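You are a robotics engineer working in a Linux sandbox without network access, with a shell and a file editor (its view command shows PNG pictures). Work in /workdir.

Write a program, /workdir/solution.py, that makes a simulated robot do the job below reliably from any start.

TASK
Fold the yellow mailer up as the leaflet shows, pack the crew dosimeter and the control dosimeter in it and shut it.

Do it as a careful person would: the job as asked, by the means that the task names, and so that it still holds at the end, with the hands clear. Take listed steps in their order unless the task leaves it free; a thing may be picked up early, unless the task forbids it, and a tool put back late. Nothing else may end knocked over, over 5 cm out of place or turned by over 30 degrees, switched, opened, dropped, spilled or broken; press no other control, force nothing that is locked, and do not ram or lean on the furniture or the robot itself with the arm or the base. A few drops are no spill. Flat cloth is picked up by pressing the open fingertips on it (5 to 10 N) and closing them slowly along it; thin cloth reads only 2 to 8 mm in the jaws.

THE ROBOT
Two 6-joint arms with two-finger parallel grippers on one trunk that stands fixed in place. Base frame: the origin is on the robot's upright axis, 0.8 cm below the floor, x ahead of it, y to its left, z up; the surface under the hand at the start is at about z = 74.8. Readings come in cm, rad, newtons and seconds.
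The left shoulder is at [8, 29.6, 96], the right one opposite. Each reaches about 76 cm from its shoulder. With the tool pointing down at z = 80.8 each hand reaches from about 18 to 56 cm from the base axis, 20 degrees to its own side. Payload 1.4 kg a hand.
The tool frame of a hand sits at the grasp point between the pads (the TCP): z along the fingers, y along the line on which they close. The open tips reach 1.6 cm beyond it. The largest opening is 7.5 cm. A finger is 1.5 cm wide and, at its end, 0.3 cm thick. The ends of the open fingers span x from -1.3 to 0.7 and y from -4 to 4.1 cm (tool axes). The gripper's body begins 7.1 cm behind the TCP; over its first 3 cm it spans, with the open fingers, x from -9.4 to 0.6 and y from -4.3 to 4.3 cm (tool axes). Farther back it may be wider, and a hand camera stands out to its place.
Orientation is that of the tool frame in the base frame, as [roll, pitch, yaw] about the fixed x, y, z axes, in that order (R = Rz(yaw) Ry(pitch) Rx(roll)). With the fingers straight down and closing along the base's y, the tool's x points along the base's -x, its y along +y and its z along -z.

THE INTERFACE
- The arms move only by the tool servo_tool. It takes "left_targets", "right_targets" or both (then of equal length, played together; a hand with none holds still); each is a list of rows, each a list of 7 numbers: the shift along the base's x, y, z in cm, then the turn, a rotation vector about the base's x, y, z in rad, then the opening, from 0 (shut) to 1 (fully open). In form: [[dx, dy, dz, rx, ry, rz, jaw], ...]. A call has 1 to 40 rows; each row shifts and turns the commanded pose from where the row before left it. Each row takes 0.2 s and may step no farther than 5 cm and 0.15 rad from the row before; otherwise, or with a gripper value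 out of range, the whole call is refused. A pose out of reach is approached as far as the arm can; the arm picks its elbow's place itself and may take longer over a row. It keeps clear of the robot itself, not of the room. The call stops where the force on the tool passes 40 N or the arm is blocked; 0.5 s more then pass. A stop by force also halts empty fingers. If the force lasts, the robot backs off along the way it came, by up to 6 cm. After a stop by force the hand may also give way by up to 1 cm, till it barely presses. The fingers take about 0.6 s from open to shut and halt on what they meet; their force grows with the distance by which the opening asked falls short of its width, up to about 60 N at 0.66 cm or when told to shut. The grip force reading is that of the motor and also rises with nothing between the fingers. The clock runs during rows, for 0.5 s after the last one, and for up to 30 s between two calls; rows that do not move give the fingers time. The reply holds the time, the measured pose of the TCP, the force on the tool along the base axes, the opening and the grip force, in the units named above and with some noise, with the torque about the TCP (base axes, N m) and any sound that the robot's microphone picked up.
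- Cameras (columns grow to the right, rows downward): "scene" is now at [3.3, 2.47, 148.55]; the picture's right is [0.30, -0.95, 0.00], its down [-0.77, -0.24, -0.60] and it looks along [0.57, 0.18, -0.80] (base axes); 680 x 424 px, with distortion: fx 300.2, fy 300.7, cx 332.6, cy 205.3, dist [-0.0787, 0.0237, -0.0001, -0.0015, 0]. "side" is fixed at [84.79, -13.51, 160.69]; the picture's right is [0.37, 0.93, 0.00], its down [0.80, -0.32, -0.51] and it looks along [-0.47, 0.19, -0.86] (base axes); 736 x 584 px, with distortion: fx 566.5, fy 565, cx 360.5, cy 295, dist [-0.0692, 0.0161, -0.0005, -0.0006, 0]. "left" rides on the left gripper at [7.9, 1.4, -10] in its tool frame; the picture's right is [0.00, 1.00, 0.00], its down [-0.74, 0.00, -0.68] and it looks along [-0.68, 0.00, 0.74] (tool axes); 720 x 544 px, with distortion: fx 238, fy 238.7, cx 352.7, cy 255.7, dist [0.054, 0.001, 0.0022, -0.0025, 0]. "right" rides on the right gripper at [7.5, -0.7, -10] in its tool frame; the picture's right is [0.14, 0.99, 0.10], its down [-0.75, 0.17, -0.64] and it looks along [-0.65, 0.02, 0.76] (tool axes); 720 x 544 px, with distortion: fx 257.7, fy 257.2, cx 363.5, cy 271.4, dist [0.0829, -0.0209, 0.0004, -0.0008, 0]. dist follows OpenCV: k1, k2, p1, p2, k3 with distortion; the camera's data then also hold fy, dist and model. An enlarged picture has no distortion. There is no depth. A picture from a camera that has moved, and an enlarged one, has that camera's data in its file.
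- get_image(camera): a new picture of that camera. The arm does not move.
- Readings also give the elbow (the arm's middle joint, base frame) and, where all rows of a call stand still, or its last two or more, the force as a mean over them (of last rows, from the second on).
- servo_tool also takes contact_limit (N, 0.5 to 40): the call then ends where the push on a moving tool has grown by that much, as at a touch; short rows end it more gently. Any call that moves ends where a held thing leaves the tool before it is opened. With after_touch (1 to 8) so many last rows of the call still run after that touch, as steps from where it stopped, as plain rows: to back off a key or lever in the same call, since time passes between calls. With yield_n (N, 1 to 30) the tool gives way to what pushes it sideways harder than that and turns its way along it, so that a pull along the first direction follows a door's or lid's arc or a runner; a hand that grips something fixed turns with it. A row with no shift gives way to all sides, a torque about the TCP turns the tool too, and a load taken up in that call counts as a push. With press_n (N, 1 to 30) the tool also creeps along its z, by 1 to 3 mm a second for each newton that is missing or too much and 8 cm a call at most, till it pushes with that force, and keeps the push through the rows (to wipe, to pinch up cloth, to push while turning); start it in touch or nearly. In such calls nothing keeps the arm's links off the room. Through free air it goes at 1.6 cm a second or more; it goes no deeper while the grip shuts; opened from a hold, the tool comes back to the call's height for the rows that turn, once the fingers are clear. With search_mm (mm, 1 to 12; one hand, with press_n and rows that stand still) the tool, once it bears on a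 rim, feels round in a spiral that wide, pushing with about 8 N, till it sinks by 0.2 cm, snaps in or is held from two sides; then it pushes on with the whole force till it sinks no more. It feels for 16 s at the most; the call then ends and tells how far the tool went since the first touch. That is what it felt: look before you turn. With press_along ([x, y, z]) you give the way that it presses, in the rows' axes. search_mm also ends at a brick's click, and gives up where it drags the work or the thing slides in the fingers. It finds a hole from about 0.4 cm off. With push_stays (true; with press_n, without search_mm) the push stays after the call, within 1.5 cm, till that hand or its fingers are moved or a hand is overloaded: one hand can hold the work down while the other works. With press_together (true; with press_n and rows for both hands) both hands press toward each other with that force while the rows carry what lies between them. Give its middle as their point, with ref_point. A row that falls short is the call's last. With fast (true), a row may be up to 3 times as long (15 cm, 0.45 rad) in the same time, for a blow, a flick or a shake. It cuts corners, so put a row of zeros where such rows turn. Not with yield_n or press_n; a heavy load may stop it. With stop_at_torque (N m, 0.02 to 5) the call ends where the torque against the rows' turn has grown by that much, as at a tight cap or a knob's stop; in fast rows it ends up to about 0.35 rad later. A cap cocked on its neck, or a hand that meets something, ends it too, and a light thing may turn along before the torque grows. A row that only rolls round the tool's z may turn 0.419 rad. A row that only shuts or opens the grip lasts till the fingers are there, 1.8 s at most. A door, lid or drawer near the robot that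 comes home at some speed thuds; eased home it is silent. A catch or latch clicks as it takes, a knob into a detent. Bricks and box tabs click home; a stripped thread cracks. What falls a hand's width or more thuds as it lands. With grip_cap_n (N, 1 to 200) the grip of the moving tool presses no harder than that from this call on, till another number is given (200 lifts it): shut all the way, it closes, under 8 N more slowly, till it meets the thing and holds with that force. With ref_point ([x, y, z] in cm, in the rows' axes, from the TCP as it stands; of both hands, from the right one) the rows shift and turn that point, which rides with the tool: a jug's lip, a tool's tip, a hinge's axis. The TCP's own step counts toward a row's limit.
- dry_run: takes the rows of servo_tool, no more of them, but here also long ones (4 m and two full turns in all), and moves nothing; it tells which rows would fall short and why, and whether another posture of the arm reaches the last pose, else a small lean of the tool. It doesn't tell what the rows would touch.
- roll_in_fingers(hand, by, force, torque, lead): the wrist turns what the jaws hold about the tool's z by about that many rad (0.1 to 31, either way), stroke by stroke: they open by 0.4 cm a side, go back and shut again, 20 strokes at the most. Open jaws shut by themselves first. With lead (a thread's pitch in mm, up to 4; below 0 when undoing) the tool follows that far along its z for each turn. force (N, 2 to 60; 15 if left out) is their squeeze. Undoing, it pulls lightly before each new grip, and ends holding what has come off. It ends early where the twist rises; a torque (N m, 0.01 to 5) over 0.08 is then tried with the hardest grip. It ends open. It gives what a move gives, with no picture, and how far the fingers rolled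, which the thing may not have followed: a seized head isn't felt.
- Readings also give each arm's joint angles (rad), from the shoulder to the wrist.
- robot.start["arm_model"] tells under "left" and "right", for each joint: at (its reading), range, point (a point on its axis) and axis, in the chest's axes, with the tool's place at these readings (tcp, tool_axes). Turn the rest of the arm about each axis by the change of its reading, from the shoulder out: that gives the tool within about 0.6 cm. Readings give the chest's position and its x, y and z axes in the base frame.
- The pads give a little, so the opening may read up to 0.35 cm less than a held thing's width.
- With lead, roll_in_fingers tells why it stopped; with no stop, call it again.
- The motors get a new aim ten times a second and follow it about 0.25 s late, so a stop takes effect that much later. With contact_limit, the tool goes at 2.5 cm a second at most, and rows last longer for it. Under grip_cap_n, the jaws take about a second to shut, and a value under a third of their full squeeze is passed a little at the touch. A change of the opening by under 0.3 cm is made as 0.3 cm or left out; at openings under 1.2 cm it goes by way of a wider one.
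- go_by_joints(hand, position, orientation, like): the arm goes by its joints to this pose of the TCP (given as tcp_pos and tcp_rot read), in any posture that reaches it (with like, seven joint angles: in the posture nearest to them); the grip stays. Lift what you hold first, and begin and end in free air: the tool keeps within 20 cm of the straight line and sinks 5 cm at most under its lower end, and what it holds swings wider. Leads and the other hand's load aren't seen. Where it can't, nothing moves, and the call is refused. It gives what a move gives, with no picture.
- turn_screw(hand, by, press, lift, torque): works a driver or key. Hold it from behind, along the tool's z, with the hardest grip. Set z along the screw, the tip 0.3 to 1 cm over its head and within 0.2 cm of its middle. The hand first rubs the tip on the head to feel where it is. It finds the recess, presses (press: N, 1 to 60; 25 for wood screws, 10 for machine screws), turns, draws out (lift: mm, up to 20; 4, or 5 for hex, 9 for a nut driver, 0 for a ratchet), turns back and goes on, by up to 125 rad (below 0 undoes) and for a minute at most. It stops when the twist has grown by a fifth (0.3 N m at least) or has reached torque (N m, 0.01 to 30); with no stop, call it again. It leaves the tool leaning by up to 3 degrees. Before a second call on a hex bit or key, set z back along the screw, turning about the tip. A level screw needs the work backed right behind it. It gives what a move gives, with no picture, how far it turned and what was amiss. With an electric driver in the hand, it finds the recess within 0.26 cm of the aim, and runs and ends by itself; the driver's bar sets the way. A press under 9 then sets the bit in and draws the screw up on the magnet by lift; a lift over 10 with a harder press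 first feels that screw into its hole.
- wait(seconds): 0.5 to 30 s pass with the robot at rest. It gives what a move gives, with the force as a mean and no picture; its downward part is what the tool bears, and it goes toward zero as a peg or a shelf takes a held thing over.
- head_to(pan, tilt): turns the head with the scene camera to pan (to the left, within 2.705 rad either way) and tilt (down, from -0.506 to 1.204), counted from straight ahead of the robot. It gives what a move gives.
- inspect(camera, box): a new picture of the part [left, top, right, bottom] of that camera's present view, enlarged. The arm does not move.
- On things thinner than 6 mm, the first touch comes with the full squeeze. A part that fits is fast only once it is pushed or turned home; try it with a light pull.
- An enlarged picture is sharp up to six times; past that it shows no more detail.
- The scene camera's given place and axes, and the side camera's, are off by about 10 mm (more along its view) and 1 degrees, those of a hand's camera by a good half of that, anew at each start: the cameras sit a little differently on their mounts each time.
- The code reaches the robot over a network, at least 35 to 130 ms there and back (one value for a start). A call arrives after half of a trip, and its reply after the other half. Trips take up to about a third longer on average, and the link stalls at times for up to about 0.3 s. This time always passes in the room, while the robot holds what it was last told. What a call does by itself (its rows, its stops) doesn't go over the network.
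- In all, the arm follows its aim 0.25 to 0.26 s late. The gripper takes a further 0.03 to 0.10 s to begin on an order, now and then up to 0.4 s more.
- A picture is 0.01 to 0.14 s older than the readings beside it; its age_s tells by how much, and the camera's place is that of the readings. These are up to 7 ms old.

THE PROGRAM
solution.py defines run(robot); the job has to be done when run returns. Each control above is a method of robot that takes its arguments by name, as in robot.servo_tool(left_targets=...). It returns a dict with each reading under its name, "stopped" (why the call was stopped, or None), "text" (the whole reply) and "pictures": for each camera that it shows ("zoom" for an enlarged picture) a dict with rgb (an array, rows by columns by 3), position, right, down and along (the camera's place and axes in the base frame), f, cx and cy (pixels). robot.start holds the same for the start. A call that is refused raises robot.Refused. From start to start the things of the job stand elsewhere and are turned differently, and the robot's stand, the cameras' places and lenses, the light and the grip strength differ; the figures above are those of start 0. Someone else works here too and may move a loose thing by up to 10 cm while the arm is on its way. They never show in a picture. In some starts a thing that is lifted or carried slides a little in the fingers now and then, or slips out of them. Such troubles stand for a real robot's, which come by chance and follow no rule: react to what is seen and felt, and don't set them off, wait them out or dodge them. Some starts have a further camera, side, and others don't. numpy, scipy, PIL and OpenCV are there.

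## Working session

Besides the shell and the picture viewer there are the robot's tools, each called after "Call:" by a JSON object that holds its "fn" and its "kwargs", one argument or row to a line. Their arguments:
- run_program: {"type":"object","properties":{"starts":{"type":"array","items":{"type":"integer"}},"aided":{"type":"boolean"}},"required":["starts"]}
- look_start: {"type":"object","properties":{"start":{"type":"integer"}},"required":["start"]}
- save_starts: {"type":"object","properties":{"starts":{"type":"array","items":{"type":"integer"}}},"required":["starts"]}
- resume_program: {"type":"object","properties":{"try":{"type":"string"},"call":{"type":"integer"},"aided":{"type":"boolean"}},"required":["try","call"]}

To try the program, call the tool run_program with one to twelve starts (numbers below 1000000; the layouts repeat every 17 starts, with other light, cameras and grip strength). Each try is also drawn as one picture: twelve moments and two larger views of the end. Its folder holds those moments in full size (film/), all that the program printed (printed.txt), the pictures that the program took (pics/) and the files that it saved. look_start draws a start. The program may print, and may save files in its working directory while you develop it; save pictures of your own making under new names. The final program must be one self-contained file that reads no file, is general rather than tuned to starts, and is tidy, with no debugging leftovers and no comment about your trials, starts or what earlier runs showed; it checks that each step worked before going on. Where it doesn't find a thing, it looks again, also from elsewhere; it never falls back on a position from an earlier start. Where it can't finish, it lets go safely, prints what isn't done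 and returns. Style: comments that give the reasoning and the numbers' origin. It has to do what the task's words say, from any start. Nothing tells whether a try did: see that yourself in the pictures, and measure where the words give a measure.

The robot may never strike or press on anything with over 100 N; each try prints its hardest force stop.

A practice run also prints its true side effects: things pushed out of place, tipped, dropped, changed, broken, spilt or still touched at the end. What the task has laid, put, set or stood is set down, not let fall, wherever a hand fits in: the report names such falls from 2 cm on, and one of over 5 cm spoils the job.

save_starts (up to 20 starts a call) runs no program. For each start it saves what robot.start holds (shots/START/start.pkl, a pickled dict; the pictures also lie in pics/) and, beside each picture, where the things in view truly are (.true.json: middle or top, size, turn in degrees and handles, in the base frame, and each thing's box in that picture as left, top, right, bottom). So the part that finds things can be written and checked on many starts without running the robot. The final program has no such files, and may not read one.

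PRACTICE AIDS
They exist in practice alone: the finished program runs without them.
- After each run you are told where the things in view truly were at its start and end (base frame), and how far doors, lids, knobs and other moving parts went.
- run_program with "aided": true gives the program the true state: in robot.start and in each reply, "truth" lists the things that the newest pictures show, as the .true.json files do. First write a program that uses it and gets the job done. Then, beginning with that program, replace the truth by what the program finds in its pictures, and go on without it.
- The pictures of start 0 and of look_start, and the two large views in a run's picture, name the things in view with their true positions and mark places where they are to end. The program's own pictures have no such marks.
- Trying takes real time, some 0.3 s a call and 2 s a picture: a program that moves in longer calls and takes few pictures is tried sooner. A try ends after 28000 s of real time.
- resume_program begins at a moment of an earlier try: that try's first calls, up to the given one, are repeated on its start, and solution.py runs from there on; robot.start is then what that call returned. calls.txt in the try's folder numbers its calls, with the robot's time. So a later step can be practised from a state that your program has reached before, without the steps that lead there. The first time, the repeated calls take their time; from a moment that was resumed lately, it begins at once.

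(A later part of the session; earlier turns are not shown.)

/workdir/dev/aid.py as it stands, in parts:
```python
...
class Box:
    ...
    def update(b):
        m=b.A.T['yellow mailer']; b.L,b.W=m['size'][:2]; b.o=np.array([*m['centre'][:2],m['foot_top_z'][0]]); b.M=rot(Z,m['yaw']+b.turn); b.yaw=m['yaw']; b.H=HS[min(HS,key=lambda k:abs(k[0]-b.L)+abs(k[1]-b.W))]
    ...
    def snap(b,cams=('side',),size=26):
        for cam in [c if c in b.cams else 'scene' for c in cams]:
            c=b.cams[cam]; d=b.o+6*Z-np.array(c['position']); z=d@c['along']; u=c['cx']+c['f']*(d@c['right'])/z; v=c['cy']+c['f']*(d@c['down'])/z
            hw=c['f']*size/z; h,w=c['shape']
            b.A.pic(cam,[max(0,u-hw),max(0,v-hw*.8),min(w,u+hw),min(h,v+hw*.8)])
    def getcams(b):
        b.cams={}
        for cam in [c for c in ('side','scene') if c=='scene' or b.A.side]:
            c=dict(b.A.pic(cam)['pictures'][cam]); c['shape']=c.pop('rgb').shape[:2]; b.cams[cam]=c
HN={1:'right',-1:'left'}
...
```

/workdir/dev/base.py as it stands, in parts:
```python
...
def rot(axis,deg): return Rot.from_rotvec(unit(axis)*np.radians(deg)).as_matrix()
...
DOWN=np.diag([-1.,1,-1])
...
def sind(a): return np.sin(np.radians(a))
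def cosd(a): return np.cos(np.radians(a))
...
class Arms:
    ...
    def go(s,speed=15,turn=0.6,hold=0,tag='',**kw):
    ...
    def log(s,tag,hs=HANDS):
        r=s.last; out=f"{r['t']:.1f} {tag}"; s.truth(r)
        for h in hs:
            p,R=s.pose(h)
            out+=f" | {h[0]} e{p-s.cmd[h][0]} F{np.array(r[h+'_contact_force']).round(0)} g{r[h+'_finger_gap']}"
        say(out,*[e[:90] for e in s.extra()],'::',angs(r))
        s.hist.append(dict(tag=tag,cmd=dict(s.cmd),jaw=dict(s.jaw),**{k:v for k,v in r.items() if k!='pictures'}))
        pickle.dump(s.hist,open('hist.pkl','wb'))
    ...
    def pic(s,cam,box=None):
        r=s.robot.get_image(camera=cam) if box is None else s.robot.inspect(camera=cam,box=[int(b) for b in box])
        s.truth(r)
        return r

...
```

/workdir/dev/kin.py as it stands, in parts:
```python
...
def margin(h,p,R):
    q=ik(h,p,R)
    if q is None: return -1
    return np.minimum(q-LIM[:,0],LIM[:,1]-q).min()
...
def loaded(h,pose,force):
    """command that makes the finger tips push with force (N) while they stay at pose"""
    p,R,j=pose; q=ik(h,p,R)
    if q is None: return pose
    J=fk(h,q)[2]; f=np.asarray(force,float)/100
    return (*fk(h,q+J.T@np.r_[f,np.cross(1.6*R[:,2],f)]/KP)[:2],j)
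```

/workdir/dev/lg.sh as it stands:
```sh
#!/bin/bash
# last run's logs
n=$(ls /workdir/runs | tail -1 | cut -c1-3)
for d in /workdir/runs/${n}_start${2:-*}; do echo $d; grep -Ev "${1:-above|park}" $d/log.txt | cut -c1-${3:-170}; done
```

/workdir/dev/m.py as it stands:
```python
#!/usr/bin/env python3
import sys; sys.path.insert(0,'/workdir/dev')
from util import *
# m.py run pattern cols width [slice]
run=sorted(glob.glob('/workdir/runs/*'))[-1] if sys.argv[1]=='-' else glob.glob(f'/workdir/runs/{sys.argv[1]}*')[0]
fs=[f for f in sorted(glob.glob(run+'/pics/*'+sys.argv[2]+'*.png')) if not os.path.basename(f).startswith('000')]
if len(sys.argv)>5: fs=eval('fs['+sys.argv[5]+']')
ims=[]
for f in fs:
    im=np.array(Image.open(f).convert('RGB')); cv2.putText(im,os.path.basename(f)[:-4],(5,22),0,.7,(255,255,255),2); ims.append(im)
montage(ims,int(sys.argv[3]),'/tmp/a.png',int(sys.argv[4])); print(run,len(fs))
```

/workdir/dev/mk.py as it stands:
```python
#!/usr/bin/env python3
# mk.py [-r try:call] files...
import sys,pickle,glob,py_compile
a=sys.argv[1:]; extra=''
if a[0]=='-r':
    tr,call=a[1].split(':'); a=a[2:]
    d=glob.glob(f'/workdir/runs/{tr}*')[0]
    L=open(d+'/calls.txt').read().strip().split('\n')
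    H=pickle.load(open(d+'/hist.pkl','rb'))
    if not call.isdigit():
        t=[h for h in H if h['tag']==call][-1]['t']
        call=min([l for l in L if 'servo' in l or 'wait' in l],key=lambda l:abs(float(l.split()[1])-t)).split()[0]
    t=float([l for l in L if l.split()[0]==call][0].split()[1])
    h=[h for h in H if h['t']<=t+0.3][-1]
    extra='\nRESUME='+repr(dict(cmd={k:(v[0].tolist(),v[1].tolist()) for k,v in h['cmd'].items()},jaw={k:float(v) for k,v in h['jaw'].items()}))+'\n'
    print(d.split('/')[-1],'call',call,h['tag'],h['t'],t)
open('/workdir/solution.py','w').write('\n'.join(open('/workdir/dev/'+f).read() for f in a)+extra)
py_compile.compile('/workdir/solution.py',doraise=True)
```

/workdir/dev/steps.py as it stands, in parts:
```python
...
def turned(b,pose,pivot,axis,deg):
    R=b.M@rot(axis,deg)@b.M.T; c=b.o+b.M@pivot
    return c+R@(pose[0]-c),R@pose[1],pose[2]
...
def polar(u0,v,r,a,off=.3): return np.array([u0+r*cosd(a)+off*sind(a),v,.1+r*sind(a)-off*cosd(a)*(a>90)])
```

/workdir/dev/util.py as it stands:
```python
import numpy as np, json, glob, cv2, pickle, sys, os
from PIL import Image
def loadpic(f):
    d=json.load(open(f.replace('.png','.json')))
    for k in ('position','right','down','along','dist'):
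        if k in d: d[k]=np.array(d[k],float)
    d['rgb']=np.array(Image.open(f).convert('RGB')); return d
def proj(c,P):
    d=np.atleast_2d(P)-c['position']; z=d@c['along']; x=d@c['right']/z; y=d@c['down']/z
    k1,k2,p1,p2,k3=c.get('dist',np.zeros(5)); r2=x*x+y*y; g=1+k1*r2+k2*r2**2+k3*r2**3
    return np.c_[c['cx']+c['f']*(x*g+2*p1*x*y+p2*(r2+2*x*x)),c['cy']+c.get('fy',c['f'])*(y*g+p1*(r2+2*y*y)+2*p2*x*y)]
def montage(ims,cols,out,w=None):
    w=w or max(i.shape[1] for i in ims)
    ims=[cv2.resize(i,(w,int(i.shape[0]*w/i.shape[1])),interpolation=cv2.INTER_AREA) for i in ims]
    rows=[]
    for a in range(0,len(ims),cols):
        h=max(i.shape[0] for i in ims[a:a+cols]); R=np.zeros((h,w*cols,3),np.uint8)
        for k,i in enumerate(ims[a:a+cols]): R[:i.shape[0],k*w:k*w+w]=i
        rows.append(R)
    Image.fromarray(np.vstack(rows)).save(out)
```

```bash
cd /workdir; dev/lg.sh 'above|park|slid|tips|edge off|edge push|placed' '*' 130; dev/m.py - zoom 3 500
```

```text
/workdir/runs/037_start2
43.6 hold | r e[2.  3.2 4.4] F[ 0.  0. 11.] g0.0 :: [37.5, -3.9, 74.5] -1/0 
   contact [-0.4  0.1 -0. ]
50.0 edge up | l e[-0.5  1.5  0.6] F[-3.  2. -0.] g0.0 :: [37.5, -3.9, 74.5] -1/0 
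54.0 unhold | r e[-0.3 -0.2 -0.4] F[-0. -0. -0.] g0.0 :: [37.5, -3.9, 74.5] -1/0 lid=3
58.4 hold | r e[2.1 3.  4.3] F[-1.  1. 13.] g0.0 :: [37.5, -3.9, 74.5] -1/0 
62.5 under | l e[0.2 0.6 0.1] F[ 2.  1. -2.] g2.99 :: [37.5, -3.9, 74.5] -1/0 lid=4
   tip [-1.5 -0.1 -0.1]
64.3 fork | l e[-0.1  0.4 -0.4] F[-1.  1. -1.] g2.02 :: [37.5, -3.9, 74.5] -1/0 B=11 lid=17
66.7 pinch | l e[-0.   0.4 -0.5] F[-1.  0.  0.] g0.14 :: [37.5, -3.9, 74.5] -1/0 B=11 lid=17 tuck=4
68.8 B 65 | l e[ 0.4  0.2 -0.4] F[-2.  2. -0.] g0.14 :: [37.5, -3.9, 74.5] -1/0 B=49 lid=18
70.8 B 102 | l e[0. 0. 0.] F[-3.  2.  1.] g0.14 left hand out of reach, approached as far as the arm can: row 7 (row 7: joint 4 at
/workdir/runs/037_start4
17.6 hold | l e[ 1.6 -3.1  3.6] F[ 1.  0. 12.] g0.0 :: [34.7, 4.0, 73.2] 178/0 
   contact [-0.5 -0.1 -0.2]
23.7 edge up | r e[-0.5 -0.7  0.5] F[-2. -1.  2.] g0.0 :: [34.7, 4.0, 73.2] 178/0 lid=4
27.4 unhold | l e[-0.2 -0.  -0.2] F[ 0. -1. -2.] g0.0 :: [34.6, 4.0, 73.2] 178/0 lid=4
31.6 hold | l e[ 1.6 -3.1  3.6] F[-0.  0. 13.] g0.0 :: [34.6, 4.0, 73.1] 178/0 
35.8 under | r e[ 0.7 -0.9  0.6] F[ 1. -3.  2.] g3.0 :: [34.7, 4.1, 73.1] 178/0 lid=5
   tip [-1.1  0.6  0.5]
37.5 fork | r e[-0.1 -0.1 -0.3] F[ 2. -1. -1.] g2.01 :: [34.7, 4.1, 73.1] 178/0 B=10 lid=18 tuck=2
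39.8 pinch | r e[-0.   0.1 -0.2] F[ 0. -1.  0.] g0.13 :: [34.7, 4.1, 73.1] 178/0 B=11 lid=18 tuck=5
42.0 B 65 | r e[-0.2  0.1 -0.8] F[ 0. -1. -2.] g0.13 :: [34.6, 4.0, 73.2] 178/0 B=51 lid=16 tuck=3
44.2 B 102 | r e[-0.3  0.1 -0.8] F[ 5.  2. -1.] g0.13 :: [34.8, 4.1, 73.1] 180/0 B=93 lid=11 tuck=-11
46.9 B 50 | r e[0.3 0.2 0.1] F[ 1.  2. -1.] g0.13 :: [34.7, 4.1, 73.1] 179/0 B=44 lid=7 tuck=4
51.3 unhold | l e[-0.1  0.2 -0.4] F[-2.  0. -0.] g7.49 :: [34.6, 4.1, 73.2] 179/0 B=43 lid=7 tuck=4
53.5 seesaw | r e[-0.1  0.2  0.3] F[-1.  1.  1.] g0.13 :: [33.7, 3.4, 76.4] -180/31 B=33 lid=10 tuck=20
55.1 round F | l e[0.1 0.  0.3] F[-0. -0.  1.] g7.49 :: [33.7, 3.4, 76.4] -180/31 B=33 lid=10 tuck=20
60.0 pinch F | l e[ 0.1 -0.   0.1] F[1. 1. 1.] g0.13 :: [33.7, 3.3, 76.6] -180/33 F=2 B=34 lid=11 tuck=20
62.0 let go | r e[0.1 0.1 0.1] F[-2.  2.  1.] g0.0 :: [33.6, 3.3, 76.6] 180/32 F=2 B=34 lid=7 tuck=7 rO=2
66.0 F 122 | l e[-0.3 -0.   0.9] F[-2.  4.  2.] g0.13 :: [33.1, 3.7, 73.2] 177/0 F=120 B=33 lid=7 tuck=7
68.4 F 75 | l e[-0.2 -0.4  0.3] F[ 2. -0.  2.] g0.13 :: [32.8, 3.9, 73.2] 178/0 F=74 B=33 lid=7 tuck=7
72.4 B 70 | r e[-0.2 -0.2 -0.3] F[ 1. -1. -1.] g0.0 :: [32.8, 4.0, 73.2] 178/0 F=75 B=64 lid=8 tuck=7
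74.2 B 130 | r e[-0.1 -0.3  0. ] F[-1. -1.  0.] g0.0 :: [32.8, 4.0, 73.2] 178/0 F=74 B=128 lid=7 tuck=7
76.0 F 38 | l e[-0.  -0.2  0.5] F[-1. -0.  1.] g0.13 :: [31.5, 4.2, 73.2] 179/0 F=39 B=126 lid=8 tuck=7
78.2 B over | r e[0.3 0.1 3.5] F[-3. -7. 12.] g0.0 :: [31.5, 4.3, 73.1] 179/0 F=39 B=151 tuck=6 lbe=-17
82.0 B done | r e[-0.1  0.1 -0.2] F[-0.  0. -1.] g0.0 :: [31.5, 4.3, 73.2] 179/0 F=39 B=79 lid=7 lbe=-7 rbe=-7
84.4 F 90 | l e[-0.1 -0.   0.4] F[-1.  1.  1.] g0.13 :: [31.2, 4.1, 73.2] 177/0 F=88 B=78 lid=7 tuck=6 lbe=-7
/workdir/runs/037_start4 6
```

View /tmp/a.png

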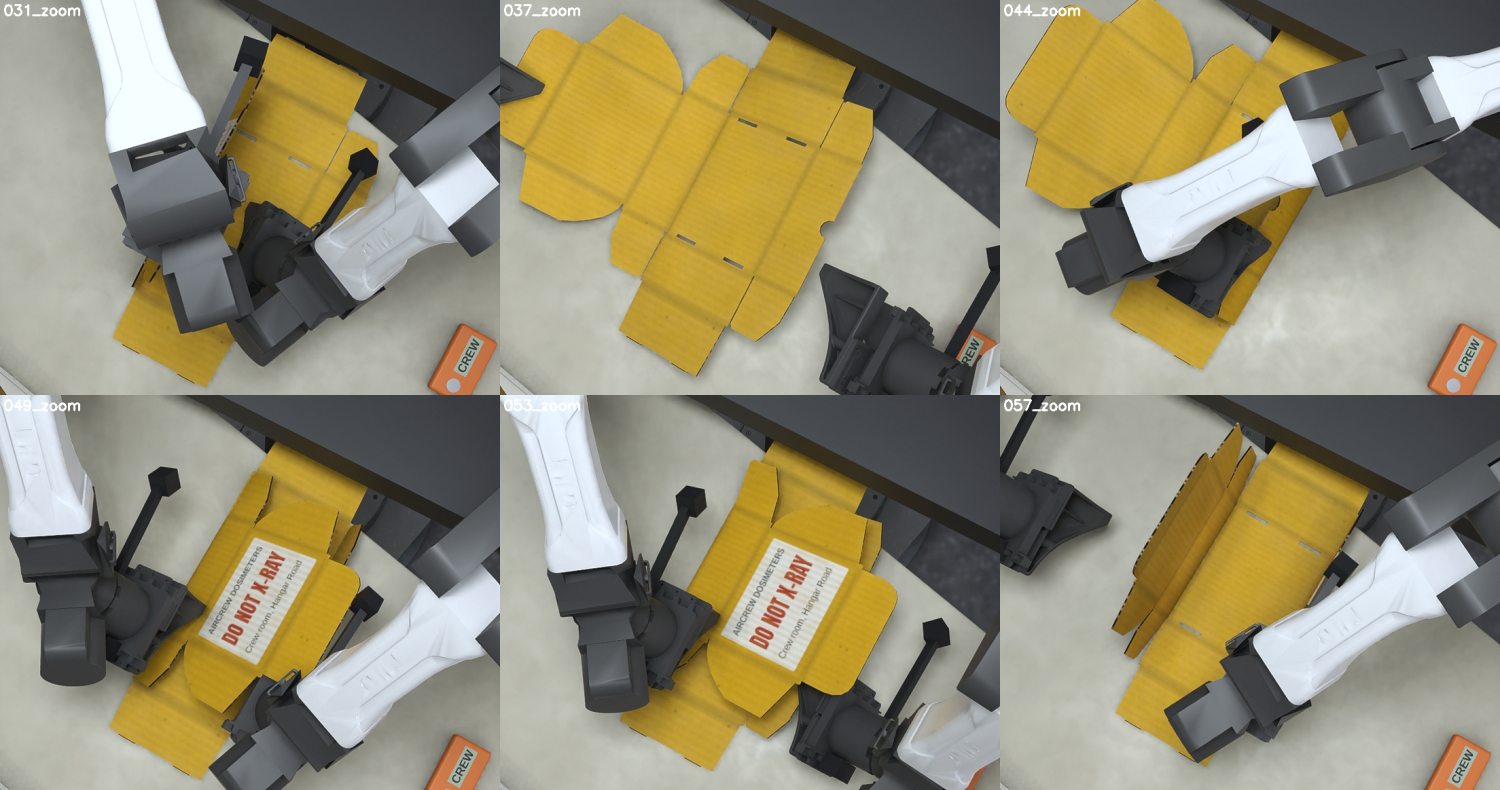

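```bash
cd /workdir/dev
cat > p2.py <<'E'
def turn_round(A,b,s):
    """s holds the front wall"""
    h=HN[s]; b.turn=0; b.update(); p,R=A.cmd[h]; p=b.M.T@(p-b.o)+.5*Z; R=b.M.T@R
    d=(-90-b.yaw+180)%360-180; o1=np.array([37.,0,b.o[2]])
    at=lambda t,k:(b.o+(o1-b.o)*t+rot(Z,b.yaw+d*t*k)@p,rot(Z,b.yaw+d*t*k)@R,0)
    k=max(k for k in np.arange(.5,1.01,.02) if margin(h,*at(1,k)[:2])>.12)
    A.go(**{h:[at(t,k) for t in np.linspace(0,1,7)],HN[-s]:([30,s*36,92],DOWN,0)},speed=10,tag='turned')
    p,R,_=at(1,k); A.go(**{h:[(p,R,.7),(p+7*Z,R,.7),([32,-s*30,88],DOWN,0)]},speed=10,tag='released'); b.update()
def grip_pose(b,s,a=90,gap=0,up=0,out=0):
    return turned(b,b.at(s,(b.L/2-4,-b.W/2-out,b.H-3.2+up),lean=28,spin=-90,gap=gap),np.array([0,-b.W/2,0]),X,90-a)
def take_front(A,b,s,a=68):
    h=HN[s]
    A.go(**{h:[grip_pose(b,s,a,6,7),grip_pose(b,s,a,6)]},speed=12,tag='round F')
    A.go(**{h:grip_pose(b,s,a)},grip_cap_n=200,hold=2,tag='pinch F'); b.update()
    b.o[:2]=37,0; b.M=rot(Z,-90)
    A.go(**{h:loaded(h,grip_pose(b,s,92),-2*Z)},speed=6,turn=.3,tag='held F'); b.update()
def ears(A,b,s):
    L,W,H=b.L,b.W,b.H; h=HN[s]; r=.31*W; u=L/2-.22
    back=lambda e,l,p,r=r,z=.9:b.at(s,(u+r*cosd(e)+.4*sind(e),W/2+.2-r*sind(e)+.6*cosd(e),z),lean=l,pitch=p)
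    A.go(**{h:[back(-15,45,0,9,4),back(-15,45,0,8,1.5),back(-40,45,0,r+.8)]},speed=12,tag='behind ear')
    A.go(**{h:[back(0,45,0),back(30,42,10),back(60,36,25),back(90,28,35)]},speed=6,tag='be 90'); b.snap(size=18)
    A.go(**{h:[back(115,28,37),back(140,28,37),back(165,28,37)]},speed=6,hold=1,tag='be 165'); b.snap(size=18)
    A.go(**{h:[back(140,28,37),back(115,28,37),back(90,28,37),b.at(s,(u+4,W/2-r,1.5),lean=28,pitch=35)]},speed=8,tag='be done'); b.update()
    front=lambda e,r=r,z=H-2.8:b.at(s,(u+r*cosd(e)+.2*sind(e)-.5,-W/2+.4+r*sind(e)-1.2*cosd(e),z),lean=22,pitch=30)
    A.go(**{h:[b.at(s,(u+9,0,3),lean=25,pitch=30),front(-15,9.5),front(-30,r+.8)]},speed=12,tag='before ear')
    A.go(**{h:[front(e) for e in (0,30,60,90,115,140,168)]},speed=6,hold=1,tag='fe 165'); b.snap(size=18)
    A.go(**{h:[front(e) for e in (140,115,90)]+[b.at(s,(u+4,-W/2+r,3),lean=22,pitch=30)]},speed=8,tag='fe done'); b.update(); b.snap(size=18)
def side_wall(A,b,s):
    L,W,H=b.L,b.W,b.H; h=HN[s]; g=HN[-s]; R=2*H+.4; v=-1; N=-s*b.M[:,0]
    p0,R0_=A.cmd[g]
    at=lambda r,a,l,p=20:b.at(s,polar(L/2,v,r,a),lean=l,pitch=p)
    A.go(**{g:(p0+4.5*Z+.7*b.M[:,1],R0_),h:at(R+2.5,8,50)},speed=12,tag='lifted')
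    A.go(**{h:[at(R+2,1.5,50),at(R-2,2,50)]},speed=6,tag='under'); b.snap(size=18)
    A.go(**{g:(p0,R0_),h:at(R-2,22,50)},speed=6,tag='lowered')
    A.go(**{h:[at(R-2,a,l,p) for a,l,p in ((40,48,23),(60,45,26),(78,42,30),(92,40,32))]},speed=8,tag='O 90'); b.snap(size=18)
    r=H-1.8
    def over(a,l,gap=0,f=2):
        t=np.array([L/2-.3-r*sind(a)+.3*cosd(a),v,H+.2+r*cosd(a)+.15*sind(a)])
        return loaded(h,b.at(s,t,lean=l,pitch=32,gap=gap,finger=1),f*(cosd(a)*N-sind(a)*Z))
    A.go(**{h:[over(a,l) for a,l in ((20,37),(45,33),(70,28),(95,22))]},speed=5,tag='I 95'); b.snap(size=18)
    A.go(**{h:[over(100,20,4.6)]},speed=5,hold=2,tag='opened'); b.snap(size=18)
    for a,l in ((120,10),(140,3),(160,0)):
        A.go(**{h:over(a,l,(r*sind(a)+.7)/cosd(l),0)},speed=4,hold=1,tag=f'I {a}')
    b.snap(size=18)
    A.go(**{h:b.at(s,(L/2-.3,v,H+.2-r),pitch=32)},speed=4,hold=3,grip_cap_n=30,tag='squeezed'); b.snap(size=18)
    A.go(**{h:[b.at(s,(L/2-.3,v,z),pitch=32,gap=4) for z in (H-r,H+3)]+[b.at(s,(L/2+10,v,H+4),pitch=20)]},speed=8,tag='side done'); b.snap(size=18)
E
cat > e12.py <<'E'
def main(robot):
    A=Arms(robot); A.pic('scene'); b=Box(A); b.getcams()
    turn_round(A,b,-1)
    take_front(A,b,1)
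    ears(A,b,-1)
    side_wall(A,b,-1)
E
./mk.py -r 037_start4:'F 90' base.py kin.py aid.py steps.py p1.py p2.py e12.py
```

```text
037_start4 call 43 F 90 84.4 84.4
```

Call:
{"fn": "resume_program", "kwargs": {
  "try": "037_start4",
  "call": 43,
  "aided": true
}}

```text
start 4: the program ran to its end; ended at 117 s after 16 calls; force stops 0; side effects: cm box front is still touched; picture: runs/038_start4/film.png
truly, at the start (base frame, cm): yellow mailer middle [34.5, 8.2, 73.1], turned 167.0 degrees; crew dosimeter middle [39.2, 33.5, 74.0], turned 178.0 degrees; yellow mailer inside top [34.4, 7.7, 73.2], turned 167.0 degrees; control dosimeter middle [24.7, -35.6, 74.0], turned 143.0 degrees; yellow mailer lid middle [30.3, -9.6, 73.1], turned to 0.0 degrees (shut 90.0, open 0.0); yellow mailer left lid wing middle [39.1, -12.0, 73.1], turned to 0.0 degrees (shut 90.0, open 0.0); yellow mailer back wall middle [32.4, -0.8, 73.1], turned to -0.0 degrees (shut 90.0, open 0.0); yellow mailer tuck flap middle [28.3, -18.1, 73.1], turned to -0.0 degrees (shut 90.0, open 0.0); yellow mailer right lid wing middle [21.3, -7.8, 73.1], turned to 0.0 degrees (shut 90.0, open 0.0); yellow mailer left back ear middle [42.5, -3.0, 73.1], turned to 0.0 degrees (shut 90.0, open 0.0); yellow mailer right back ear middle [22.3, 1.8, 73.1], turned to 0.0 degrees (shut 90.0, open 0.0); yellow mailer left outer wall middle [44.8, 5.7, 73.1], turned to 0.0 degrees (shut 90.0, open 0.0); yellow mailer left wall top middle [47.8, 5.0, 73.1], turned to 0.0 degrees (shut 90.0, open 0.0); yellow mailer right outer wall middle [24.1, 10.6, 73.1], turned to -0.0 degrees (shut 90.0, open 0.0); yellow mailer left inner wall middle [50.8, 4.3, 73.1], turned to 0.0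 degrees (shut 90.0, open 0.0); yellow mailer right wall top middle [21.1, 11.3, 73.1], turned to -0.0 degrees (shut 90.0, open 0.0)
truly, at the end (base frame, cm): yellow mailer middle [37.9, 0.3, 73.2], turned -88.0 degrees; crew dosimeter middle [39.2, 33.5, 74.0], turned 178.0 degrees; yellow mailer inside top [38.4, 0.3, 73.3], turned -88.0 degrees; control dosimeter middle [24.7, -35.6, 74.0], turned 143.0 degrees; yellow mailer right front ear middle [32.0, -10.3, 75.8], turned to -0.2 degrees (shut 90.0, open 0.0); yellow mailer front wall middle [31.6, 0.1, 76.0], turned to 90.3 degrees (shut 90.0, open 0.0); yellow mailer left front ear middle [31.3, 10.4, 76.0], turned to 0.0 degrees (shut 90.0, open 0.0); yellow mailer left inner wall middle [37.4, 17.1, 73.2], turned to 0.0 degrees (shut 90.0, open 0.0); yellow mailer left wall top middle [37.5, 14.0, 73.2], turned to 0.1 degrees (shut 90.0, open 0.0); yellow mailer right outer wall middle [38.3, -10.3, 73.2], turned to 0.8 degrees (shut 90.0, open 0.0); yellow mailer left outer wall middle [37.6, 11.0, 73.3], turned to -1.7 degrees (shut 90.0, open 0.0); yellow mailer right wall top middle [38.4, -13.4, 73.2], turned to 0.0 degrees (shut 90.0, open 0.0); yellow mailer right inner wall middle [38.5, -16.4, 73.2], turned to -0.1 degrees (shut 90.0, open 0.0); yellow mailer left back ear middle [42.3, 8.4, 76.8], turned to 82.1 degrees (shut 90.0, open 0.0); yellow mailer back wall middle [45.2, 0.5, 75.9], turned to 71.4 degrees (shut 90.0, open 0.0); yellow mailer right back ear middle [45.8, -9.8, 75.5], turned to -7.2 degrees (shut 90.0, open 0.0)
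truly, parts that move: yellow mailer lid turns from 90 (shut) to 0 (open) degrees: 0 at the start, -0.2 to 18 on the way, 6.5 at the end; yellow mailer left lid wing turns from 90 (shut) to 0 (open) degrees: 0 at the start, 0 to 0.1 on the way, 0.1 at the end; yellow mailer back wall turns from 90 (shut) to 0 (open) degrees: -0 at the start, -0 to 150.8 on the way, 71.4 at the end; yellow mailer tuck flap turns from 90 (shut) to 0 (open) degrees: -0 at the start, -10.7 to 20.1 on the way, 6 at the end; yellow mailer right lid wing turns from 90 (shut) to 0 (open) degrees: 0 at the start, 0 to 0 on the way, 0 at the end; yellow mailer left back ear turns from 90 (shut) to 0 (open) degrees: 0 at the start, -17.8 to 159.1 on the way, 82.1 at the end; yellow mailer right back ear turns from 90 (shut) to 0 (open) degrees: 0 at the start, -7.2 to 1.3 on the way, -7.2 at the end; yellow mailer left outer wall turns from 90 (shut) to 0 (open) degrees: 0 at the start, -1.9 to 0.7 on the way, -1.7 at the end
HALT before ear ["left hand out of reach, approached as far as the arm can: row 6 (row 6: the arm would meet the robot's body; short by 2.2 cm and 0.017 rad)"]
```

```bash
cd /workdir; dev/lg.sh 'above|park|slid|tips|edge off|edge push|placed' '*' 170; dev/m.py - zoom 4 420
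```

```text
/workdir/runs/038_start4
90.2 turned | l e[ 0.1 -0.1 -0.1] F[-1.  0.  0.] g0.13 | r e[-0.1  0.1 -0.2] F[ 0. -0.  0.] g0.0 :: [36.9, 0.0, 73.3] -107/1 F=90 B=78 lid=7 lbe=-7
95.4 released | l e[ 0.  -0.2 -0.2] F[ 1. -0. -1.] g0.07 :: [38.1, -0.7, 73.1] -110/0 F=60 lbe=-7 rbe=-7
99.6 round F | r e[-0.2  0.2  0.3] F[-1. -1.  2.] g6.01 :: [38.1, -0.7, 73.1] -110/0 F=60 B=77 lid=7 rbe=-7
101.8 pinch F | r e[-0.1  0.1  0.2] F[ 0.  0. -0.] g0.1 :: [39.4, -0.7, 73.2] -107/0 F=65 B=74 lid=6 rbe=-7
104.3 held F | r e[0.6 0.8 0.8] F[-0.  0.  2.] g0.1 :: [38.0, 0.3, 73.3] -88/1 F=90 B=74 lid=6 rbe=-7
107.5 behind ear | l e[-0.  -0.1  0.2] F[-2.  1.  0.] g0.07 :: [38.0, 0.3, 73.3] -88/1 F=90 B=74 lbe=-7 rbe=-7
110.3 be 90 | l e[ 0.3  0.1 -0.1] F[ 1.  0. -0.] g0.07 :: [37.9, 0.4, 73.3] -88/1 F=90 B=83 lbe=85 lO=-2
112.3 be 165 | l e[-0.1  0.   0.1] F[-0.  0. -0.] g0.07 :: [38.0, 0.3, 73.3] -88/1 F=90 B=72 lid=6 lbe=159 lO=-2
114.7 be done | l e[ 0.1 -0.2 -0.1] F[-0. -1. -1.] g0.07 :: [37.9, 0.3, 73.2] -88/1 F=90 B=71 lbe=82 lO=-2
116.5 before ear | l e[0. 0. 0.] F[ 1. -1. -0.] g0.07 left hand out of reach, approached as far as the arm can: row 6 (row 6: the arm would meet :: [37.9, 0.3, 73.2] -88/
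/workdir/runs/038_start4 2
```

View /tmp/a.png

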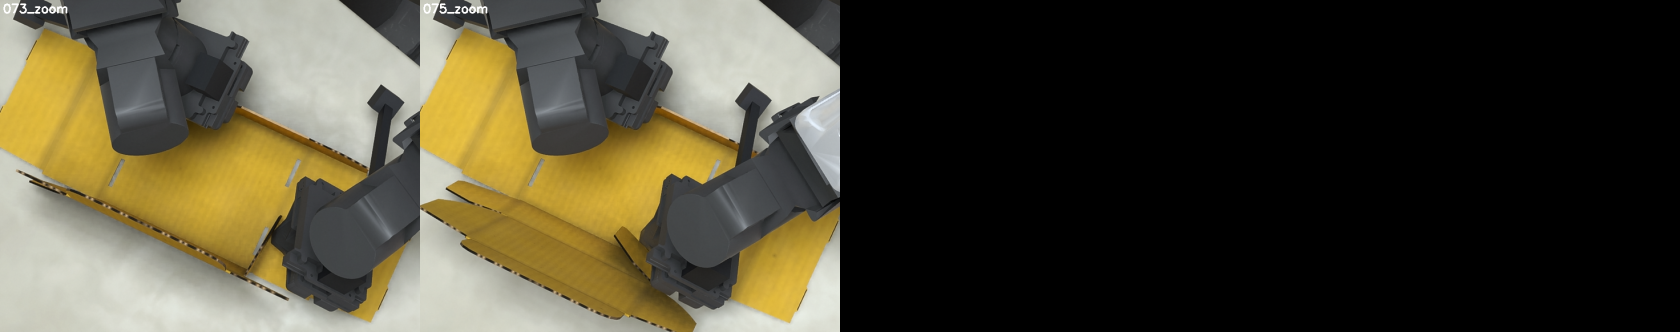

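```bash
cd /workdir/dev; python3 - <<'E'
s=open('p2.py').read()
s=s.replace("""    front=lambda e,r=r,z=H-2.8:b.at(s,(u+r*cosd(e)+.2*sind(e)-.5,-W/2+.4+r*sind(e)-1.2*cosd(e),z),lean=22,pitch=30)
    A.go(**{h:[b.at(s,(u+9,0,3),lean=25,pitch=30),front(-15,9.5),front(-30,r+.8)]},speed=12,tag='before ear')""","""def front_ear(A,b,s):
    L,W,H=b.L,b.W,b.H; h=HN[s]; r=.3*W; u=L/2-.22
    front=lambda e,r=r,z=H-2.8:b.at(s,(u+r*cosd(e)+.6*sind(e)-.5,-W/2+.2+r*sind(e)-.9*cosd(e),z),lean=np.interp(e,(60,150),(0,18)),pitch=28,az=np.interp(e,(30,150),(-65,-15)))
    A.go(**{h:[b.at(s,(u+9,0,3),lean=10,pitch=30,az=-35),front(-15,8.5),front(-30,r+.8)]},speed=12,tag='before ear')""")
s=s.replace("def ears","def back_ear").replace("[b.at(s,(u+4,-W/2+r,3),lean=22,pitch=30)]","[b.at(s,(u+4,-W/2+r,3),lean=10,pitch=28,az=-35)]")
open('p2.py','w').write(s)
E
cat > e12.py <<'E'
def main(robot):
    A=Arms(robot); A.pic('scene'); b=Box(A); b.getcams()
    front_ear(A,b,-1)
    side_wall(A,b,-1)
E
./mk.py -r 038_start4:'be done' base.py kin.py aid.py steps.py p1.py p2.py e12.py; cat ../runs/038_start4/calls.txt | tail -5
```

```text
038_start4 call 58 be done 114.7 114.7
55 110.3 s inspect
56 112.3 s servo_tool
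57 112.4 s inspect
58 114.7 s servo_tool
59 116.5 s servo_tool
```

Call:
{"fn": "resume_program", "kwargs": {
  "try": "038_start4",
  "call": 58,
  "aided": true
}}

```text
start 4: the program ran to its end; ended at 140 s after 22 calls; force stops 0; side effects: cm box front is still touched; cm box left inner is still touched; picture: runs/039_start4/film.png
truly, at the start (base frame, cm): yellow mailer middle [34.5, 8.2, 73.1], turned 167.0 degrees; crew dosimeter middle [39.2, 33.5, 74.0], turned 178.0 degrees; yellow mailer inside top [34.4, 7.7, 73.2], turned 167.0 degrees; control dosimeter middle [24.7, -35.6, 74.0], turned 143.0 degrees; yellow mailer lid middle [30.3, -9.6, 73.1], turned to 0.0 degrees (shut 90.0, open 0.0); yellow mailer left lid wing middle [39.1, -12.0, 73.1], turned to 0.0 degrees (shut 90.0, open 0.0); yellow mailer back wall middle [32.4, -0.8, 73.1], turned to -0.0 degrees (shut 90.0, open 0.0); yellow mailer tuck flap middle [28.3, -18.1, 73.1], turned to -0.0 degrees (shut 90.0, open 0.0); yellow mailer right lid wing middle [21.3, -7.8, 73.1], turned to 0.0 degrees (shut 90.0, open 0.0); yellow mailer left back ear middle [42.5, -3.0, 73.1], turned to 0.0 degrees (shut 90.0, open 0.0); yellow mailer right back ear middle [22.3, 1.8, 73.1], turned to 0.0 degrees (shut 90.0, open 0.0); yellow mailer left outer wall middle [44.8, 5.7, 73.1], turned to 0.0 degrees (shut 90.0, open 0.0); yellow mailer left wall top middle [47.8, 5.0, 73.1], turned to 0.0 degrees (shut 90.0, open 0.0); yellow mailer right outer wall middle [24.1, 10.6, 73.1], turned to -0.0 degrees (shut 90.0, open 0.0); yellow mailer left inner wall middle [50.8, 4.3, 73.1], turned to 0.0 degrees (shut 90.0, open 0.0); yellow mailer right wall top middle [21.1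, 11.3, 73.1], turned to -0.0 degrees (shut 90.0, open 0.0)
truly, at the end (base frame, cm): yellow mailer middle [38.3, -0.5, 73.1], turned -89.0 degrees; crew dosimeter middle [39.2, 33.5, 74.0], turned 178.0 degrees; yellow mailer inside top [38.7, -0.4, 73.2], turned -89.0 degrees; control dosimeter middle [24.7, -35.6, 74.0], turned 143.0 degrees; yellow mailer left inner wall middle [38.2, 4.5, 78.7], turned to 90.5 degrees (shut 90.0, open 0.0); yellow mailer left wall top middle [38.1, 7.3, 79.1], turned to 10.5 degrees (shut 90.0, open 0.0); yellow mailer right front ear middle [32.2, -10.9, 75.8], turned to -0.2 degrees (shut 90.0, open 0.0); yellow mailer front wall middle [31.9, -0.6, 76.0], turned to 90.1 degrees (shut 90.0, open 0.0); yellow mailer left outer wall middle [38.1, 7.3, 76.0], turned to 90.4 degrees (shut 90.0, open 0.0); yellow mailer left front ear middle [34.6, 7.0, 75.8], turned to 90.6 degrees (shut 90.0, open 0.0); yellow mailer left back ear middle [42.6, 7.2, 76.5], turned to 90.8 degrees (shut 90.0, open 0.0); yellow mailer right outer wall middle [38.5, -11.1, 73.2], turned to 0.7 degrees (shut 90.0, open 0.0); yellow mailer back wall middle [45.5, -0.3, 75.9], turned to 72.4 degrees (shut 90.0, open 0.0); yellow mailer lid middle [47.6, -0.2, 84.7], turned to 6.5 degrees (shut 90.0, open 0.0); yellow mailer right wall top middle [38.6, -14.2, 73.2], turned to 0.0 degrees (shut 90.0, open 0.0); yellow mailer left lid wing middle [47.4, 8.9, 85.0], turned to 0.1 degrees (shut 90.0, open 0.0)
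truly, parts that move: yellow mailer lid turns from 90 (shut) to 0 (open) degrees: 0 at the start, 0 to 6.7 on the way, 6.5 at the end; yellow mailer left lid wing turns from 90 (shut) to 0 (open) degrees: 0 at the start, 0 to 0.1 on the way, 0.1 at the end; yellow mailer back wall turns from 90 (shut) to 0 (open) degrees: -0 at the start, -0 to 83.4 on the way, 72.4 at the end; yellow mailer tuck flap turns from 90 (shut) to 0 (open) degrees: -0 at the start, -0 to 6 on the way, 6 at the end; yellow mailer right lid wing turns from 90 (shut) to 0 (open) degrees: 0 at the start, 0 to 0 on the way, 0 at the end; yellow mailer left back ear turns from 90 (shut) to 0 (open) degrees: 0 at the start, -7.2 to 159.1 on the way, 90.8 at the end; yellow mailer right back ear turns from 90 (shut) to 0 (open) degrees: 0 at the start, -7.2 to 0 on the way, -7.2 at the end; yellow mailer left outer wall turns from 90 (shut) to 0 (open) degrees: 0 at the start, -1.9 to 90.7 on the way, 90.4 at the end
HALT I 160 ['left hand out of reach, approached as far as the arm can: row 1 (row 1: the arm would meet the other arm; short by 0.7 cm and 0.052 rad)']
```

```bash
cd /workdir; dev/lg.sh 'above|park|slid|tips|edge off|edge push|placed' '*' 200; dev/m.py - zoom 4 420
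```

```text
/workdir/runs/039_start4
118.2 before ear | l e[-0.1 -0.1  0.1] F[-1.  1.  0.] g0.07 :: [37.9, 0.3, 73.2] -88/1 F=90 B=71 lbe=82 lO=-2 rbe=-7
122.0 fe 165 | l e[0.8 0.1 0.1] F[1. 1. 0.] g0.03 :: [38.1, 0.1, 73.2] -88/0 F=90 B=71 lfe=172 lbe=82 rbe=-7
124.4 fe done | l e[-0.  -0.1 -0.1] F[ 1. -0.  0.] g0.07 :: [38.1, 0.1, 73.2] -88/0 F=90 B=71 lfe=91 lbe=82 rbe=-7
126.6 lifted | l e[-0.1 -0.2 -0. ] F[-1. -1.  0.] g0.07 | r e[-0.2  0.1 -0.3] F[-0. -0.  1.] g0.1 :: [37.5, -0.4, 74.9] -88/15 F=77 B=71 lfe=91 lbe=82 rbe=-7
128.4 under | l e[0.3 0.3 0. ] F[ 0.  2. -0.] g0.07 :: [37.6, -1.0, 74.9] -89/14 F=79 B=71 lfe=91 lbe=82 lO=2 rbe=-7
129.8 lowered | l e[ 0.4  0.2 -0.2] F[ 0.  2. -1.] g0.03 | r e[ 0.3 -0.   0.8] F[-1. -3.  6.] g0.1 :: [37.8, -0.7, 73.2] -89/0 F=91 B=71 lfe=91 lbe=82 lO=14 lT=10 lI=9 rbe=-7
132.2 O 90 | l e[-0.1  0.2 -0.2] F[ 1.  1. -0.] g0.07 :: [37.8, -0.7, 73.2] -89/0 F=91 B=71 lfe=91 lbe=86 lO=82 lT=7 lI=6
134.4 I 95 | l e[ 0.8 -0.9  1.7] F[-5.  5.  8.] g0.07 :: [37.8, -0.7, 73.2] -89/0 F=91 B=71 lid=6 lfe=97 lbe=92 lO=91 lT=11 lI=82
136.1 opened | l e[ 2.2 -3.6  3.6] F[-1. -2.  7.] g4.52 :: [38.3, -0.5, 73.2] -89/0 F=90 B=71 lid=6 lfe=91 lbe=89 lO=89 lT=11 lI=84
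137.3 I 120 | l e[ 2.2 -2.9  3.2] F[-2.  3.  9.] g4.06 :: [38.3, -0.5, 73.1] -89/0 F=90 B=72 lid=6 lfe=91 lbe=89 lO=89 lT=12 lI=84
138.5 I 140 | l e[ 2.3 -2.9  3.6] F[-2.  5. 11.] g3.17 :: [38.3, -0.5, 73.1] -89/0 F=90 B=72 lid=6 lfe=91 lbe=89 lO=90 lT=12 lI=87
139.8 I 160 | l e[0. 0. 0.] F[-2. -0.  8.] g2.15 left hand out of reach, approached as far as the arm can: row 1 (row 1: the arm would meet :: [38.3, -0.5, 73.1] -89/0 F=90 B=72 lid=6 lfe=91 lbe=91 lO
/workdir/runs/039_start4 6
```

View /tmp/a.png

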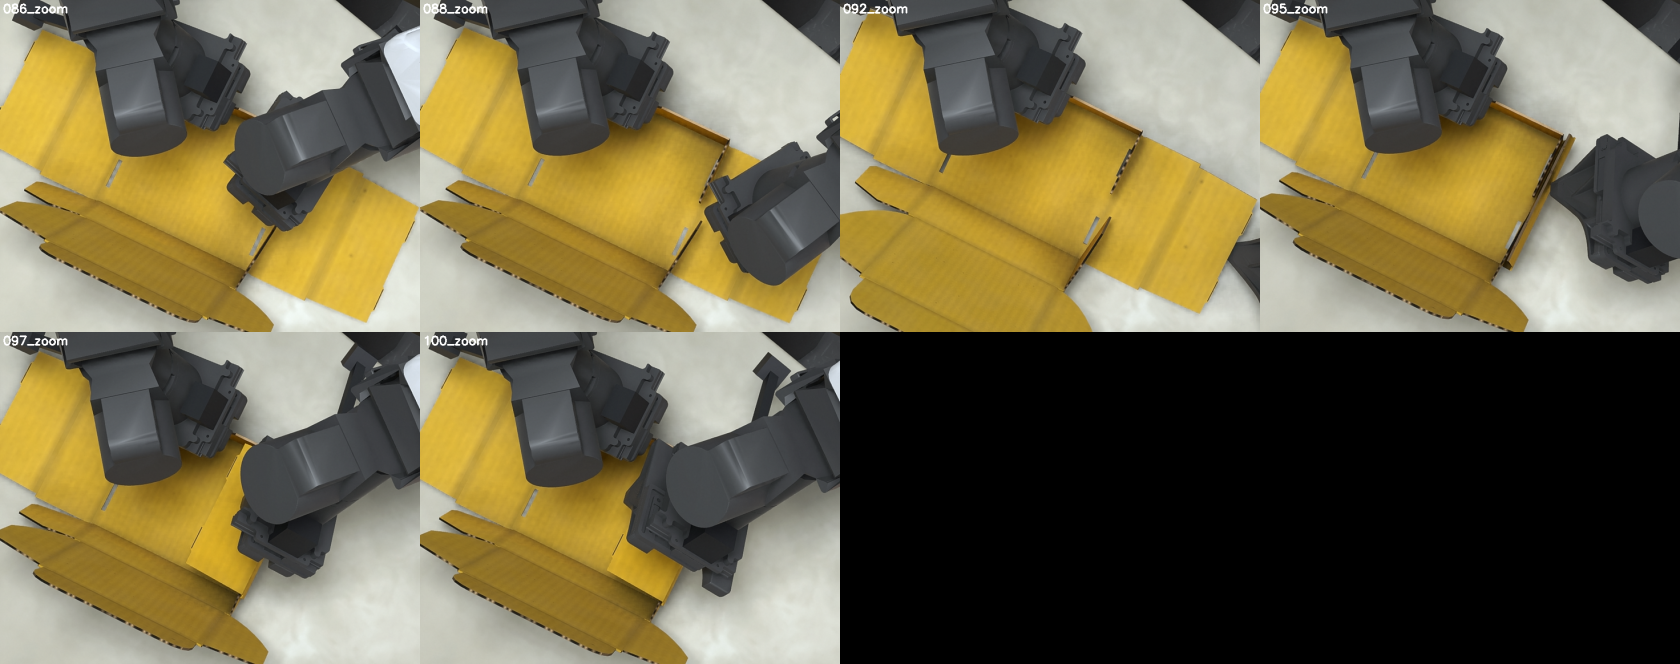

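```bash
cd /workdir/dev
cat > e12.py <<'E'
def main(robot):
    A=Arms(robot); A.pic('scene'); b=Box(A); b.getcams(); b.turn=90; b.update()
    s=1; h='right'; L,W,H=b.L,b.W,b.H; N=-s*b.M[:,0]
    at=lambda r,a,l,gap=0,v=0,off=0:b.at(s,polar(W/2,v,r,a,off),lean=l,gap=gap,finger=-1)
    r=H+1.5; push=lambda a,l,f=2:loaded(h,at(r,a,l,v=4.3,off=.3),f*(sind(a)*N+cosd(a)*Z))
    for f,T in ((2,0),(2,5),(2,10),(2,25),(15,0),(15,10)):
        A.go(**{h:[push(a,l,0) for a,l in ((140,36),(120,42),(100,50),(70,55))]},speed=8,tag='B done')
        A.last=robot.wait(seconds=8); A.log('rested',[])
        A.go(**{h:[push(100,50),push(120,42),push(140,36),push(156,30,f)]},speed=8,hold=2,tag=f'B over {f} {T}')
        if T: A.last=robot.wait(seconds=T)
    A.go(**{h:[push(a,l,0) for a,l in ((140,36),(120,42),(100,50),(70,55))]},speed=8,tag='B done')
    for _ in range(2): A.last=robot.wait(seconds=30); A.log('rested',[])
E
./mk.py -r 037_start4:'B over' base.py kin.py aid.py steps.py p1.py p2.py e12.py
```

```text
037_start4 call 40 B over 78.2 78.2
```

Call:
{"fn": "resume_program", "kwargs": {
  "try": "037_start4",
  "call": 40,
  "aided": true
}}

```text
start 4: the program ran to its end; ended at 279 s after 29 calls; force stops 0; side effects: cm box front is still touched; picture: runs/040_start4/film.png
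truly, at the start (base frame, cm): yellow mailer middle [34.5, 8.2, 73.1], turned 167.0 degrees; crew dosimeter middle [39.2, 33.5, 74.0], turned 178.0 degrees; yellow mailer inside top [34.4, 7.7, 73.2], turned 167.0 degrees; control dosimeter middle [24.7, -35.6, 74.0], turned 143.0 degrees; yellow mailer lid middle [30.3, -9.6, 73.1], turned to 0.0 degrees (shut 90.0, open 0.0); yellow mailer left lid wing middle [39.1, -12.0, 73.1], turned to 0.0 degrees (shut 90.0, open 0.0); yellow mailer back wall middle [32.4, -0.8, 73.1], turned to -0.0 degrees (shut 90.0, open 0.0); yellow mailer tuck flap middle [28.3, -18.1, 73.1], turned to -0.0 degrees (shut 90.0, open 0.0); yellow mailer right lid wing middle [21.3, -7.8, 73.1], turned to 0.0 degrees (shut 90.0, open 0.0); yellow mailer left back ear middle [42.5, -3.0, 73.1], turned to 0.0 degrees (shut 90.0, open 0.0); yellow mailer right back ear middle [22.3, 1.8, 73.1], turned to 0.0 degrees (shut 90.0, open 0.0); yellow mailer left outer wall middle [44.8, 5.7, 73.1], turned to 0.0 degrees (shut 90.0, open 0.0); yellow mailer left wall top middle [47.8, 5.0, 73.1], turned to 0.0 degrees (shut 90.0, open 0.0); yellow mailer right outer wall middle [24.1, 10.6, 73.1], turned to -0.0 degrees (shut 90.0, open 0.0); yellow mailer left inner wall middle [50.8, 4.3, 73.1], turned to 0.0 degrees (shut 90.0, open 0.0); yellow mailer right wall top middle [21.1, 11.3, 73.1], turned to -0.0 degrees (shut 90.0, open 0.0)
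truly, at the end (base frame, cm): yellow mailer middle [31.5, 4.4, 73.2], turned 178.0 degrees; crew dosimeter middle [39.2, 33.5, 74.0], turned 178.0 degrees; yellow mailer inside top [31.4, 3.9, 73.3], turned 178.0 degrees; control dosimeter middle [24.7, -35.6, 74.0], turned 143.0 degrees; yellow mailer front wall middle [31.7, 12.9, 74.9], turned to 38.6 degrees (shut 90.0, open 0.0); yellow mailer left front ear middle [42.0, 12.5, 74.8], turned to 0.0 degrees (shut 90.0, open 0.0); yellow mailer left back ear middle [41.1, -3.4, 76.0], turned to -34.4 degrees (shut 90.0, open 0.0); yellow mailer back wall middle [31.3, -1.5, 76.0], turned to 99.1 degrees (shut 90.0, open 0.0); yellow mailer left lid wing middle [40.5, -0.3, 85.2], turned to 0.1 degrees (shut 90.0, open 0.0); yellow mailer lid middle [31.3, -0.1, 84.9], turned to 0.2 degrees (shut 90.0, open 0.0); yellow mailer left outer wall middle [42.1, 4.1, 73.2], turned to 0.7 degrees (shut 90.0, open 0.0); yellow mailer left wall top middle [45.2, 4.0, 73.2], turned to -0.0 degrees (shut 90.0, open 0.0); yellow mailer right front ear middle [21.3, 13.1, 74.8], turned to -0.2 degrees (shut 90.0, open 0.0); yellow mailer right back ear middle [21.5, -2.9, 76.1], turned to -36.6 degrees (shut 90.0, open 0.0); yellow mailer left inner wall middle [48.2, 3.9, 73.3], turned to -0.0 degrees (shut 90.0, open 0.0); yellow mailer right lid wing middle [22.2, 0.2, 85.2], turned to 0.0 degrees (shut 90.0, open 0.0)
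truly, parts that move: yellow mailer lid turns from 90 (shut) to 0 (open) degrees: 0 at the start, -12.1 to 18 on the way, 0.2 at the end; yellow mailer left lid wing turns from 90 (shut) to 0 (open) degrees: 0 at the start, 0 to 0.1 on the way, 0.1 at the end; yellow mailer back wall turns from 90 (shut) to 0 (open) degrees: -0 at the start, -0 to 160.6 on the way, 99.1 at the end; yellow mailer tuck flap turns from 90 (shut) to 0 (open) degrees: -0 at the start, -10.7 to 20.1 on the way, 2.2 at the end; yellow mailer right lid wing turns from 90 (shut) to 0 (open) degrees: 0 at the start, 0 to 0 on the way, 0 at the end; yellow mailer left back ear turns from 90 (shut) to 0 (open) degrees: 0 at the start, -64.6 to 0 on the way, -34.4 at the end; yellow mailer right back ear turns from 90 (shut) to 0 (open) degrees: 0 at the start, -70.3 to 1.3 on the way, -36.6 at the end; yellow mailer left outer wall turns from 90 (shut) to 0 (open) degrees: 0 at the start, 0 to 1.1 on the way, 0.7 at the end
```

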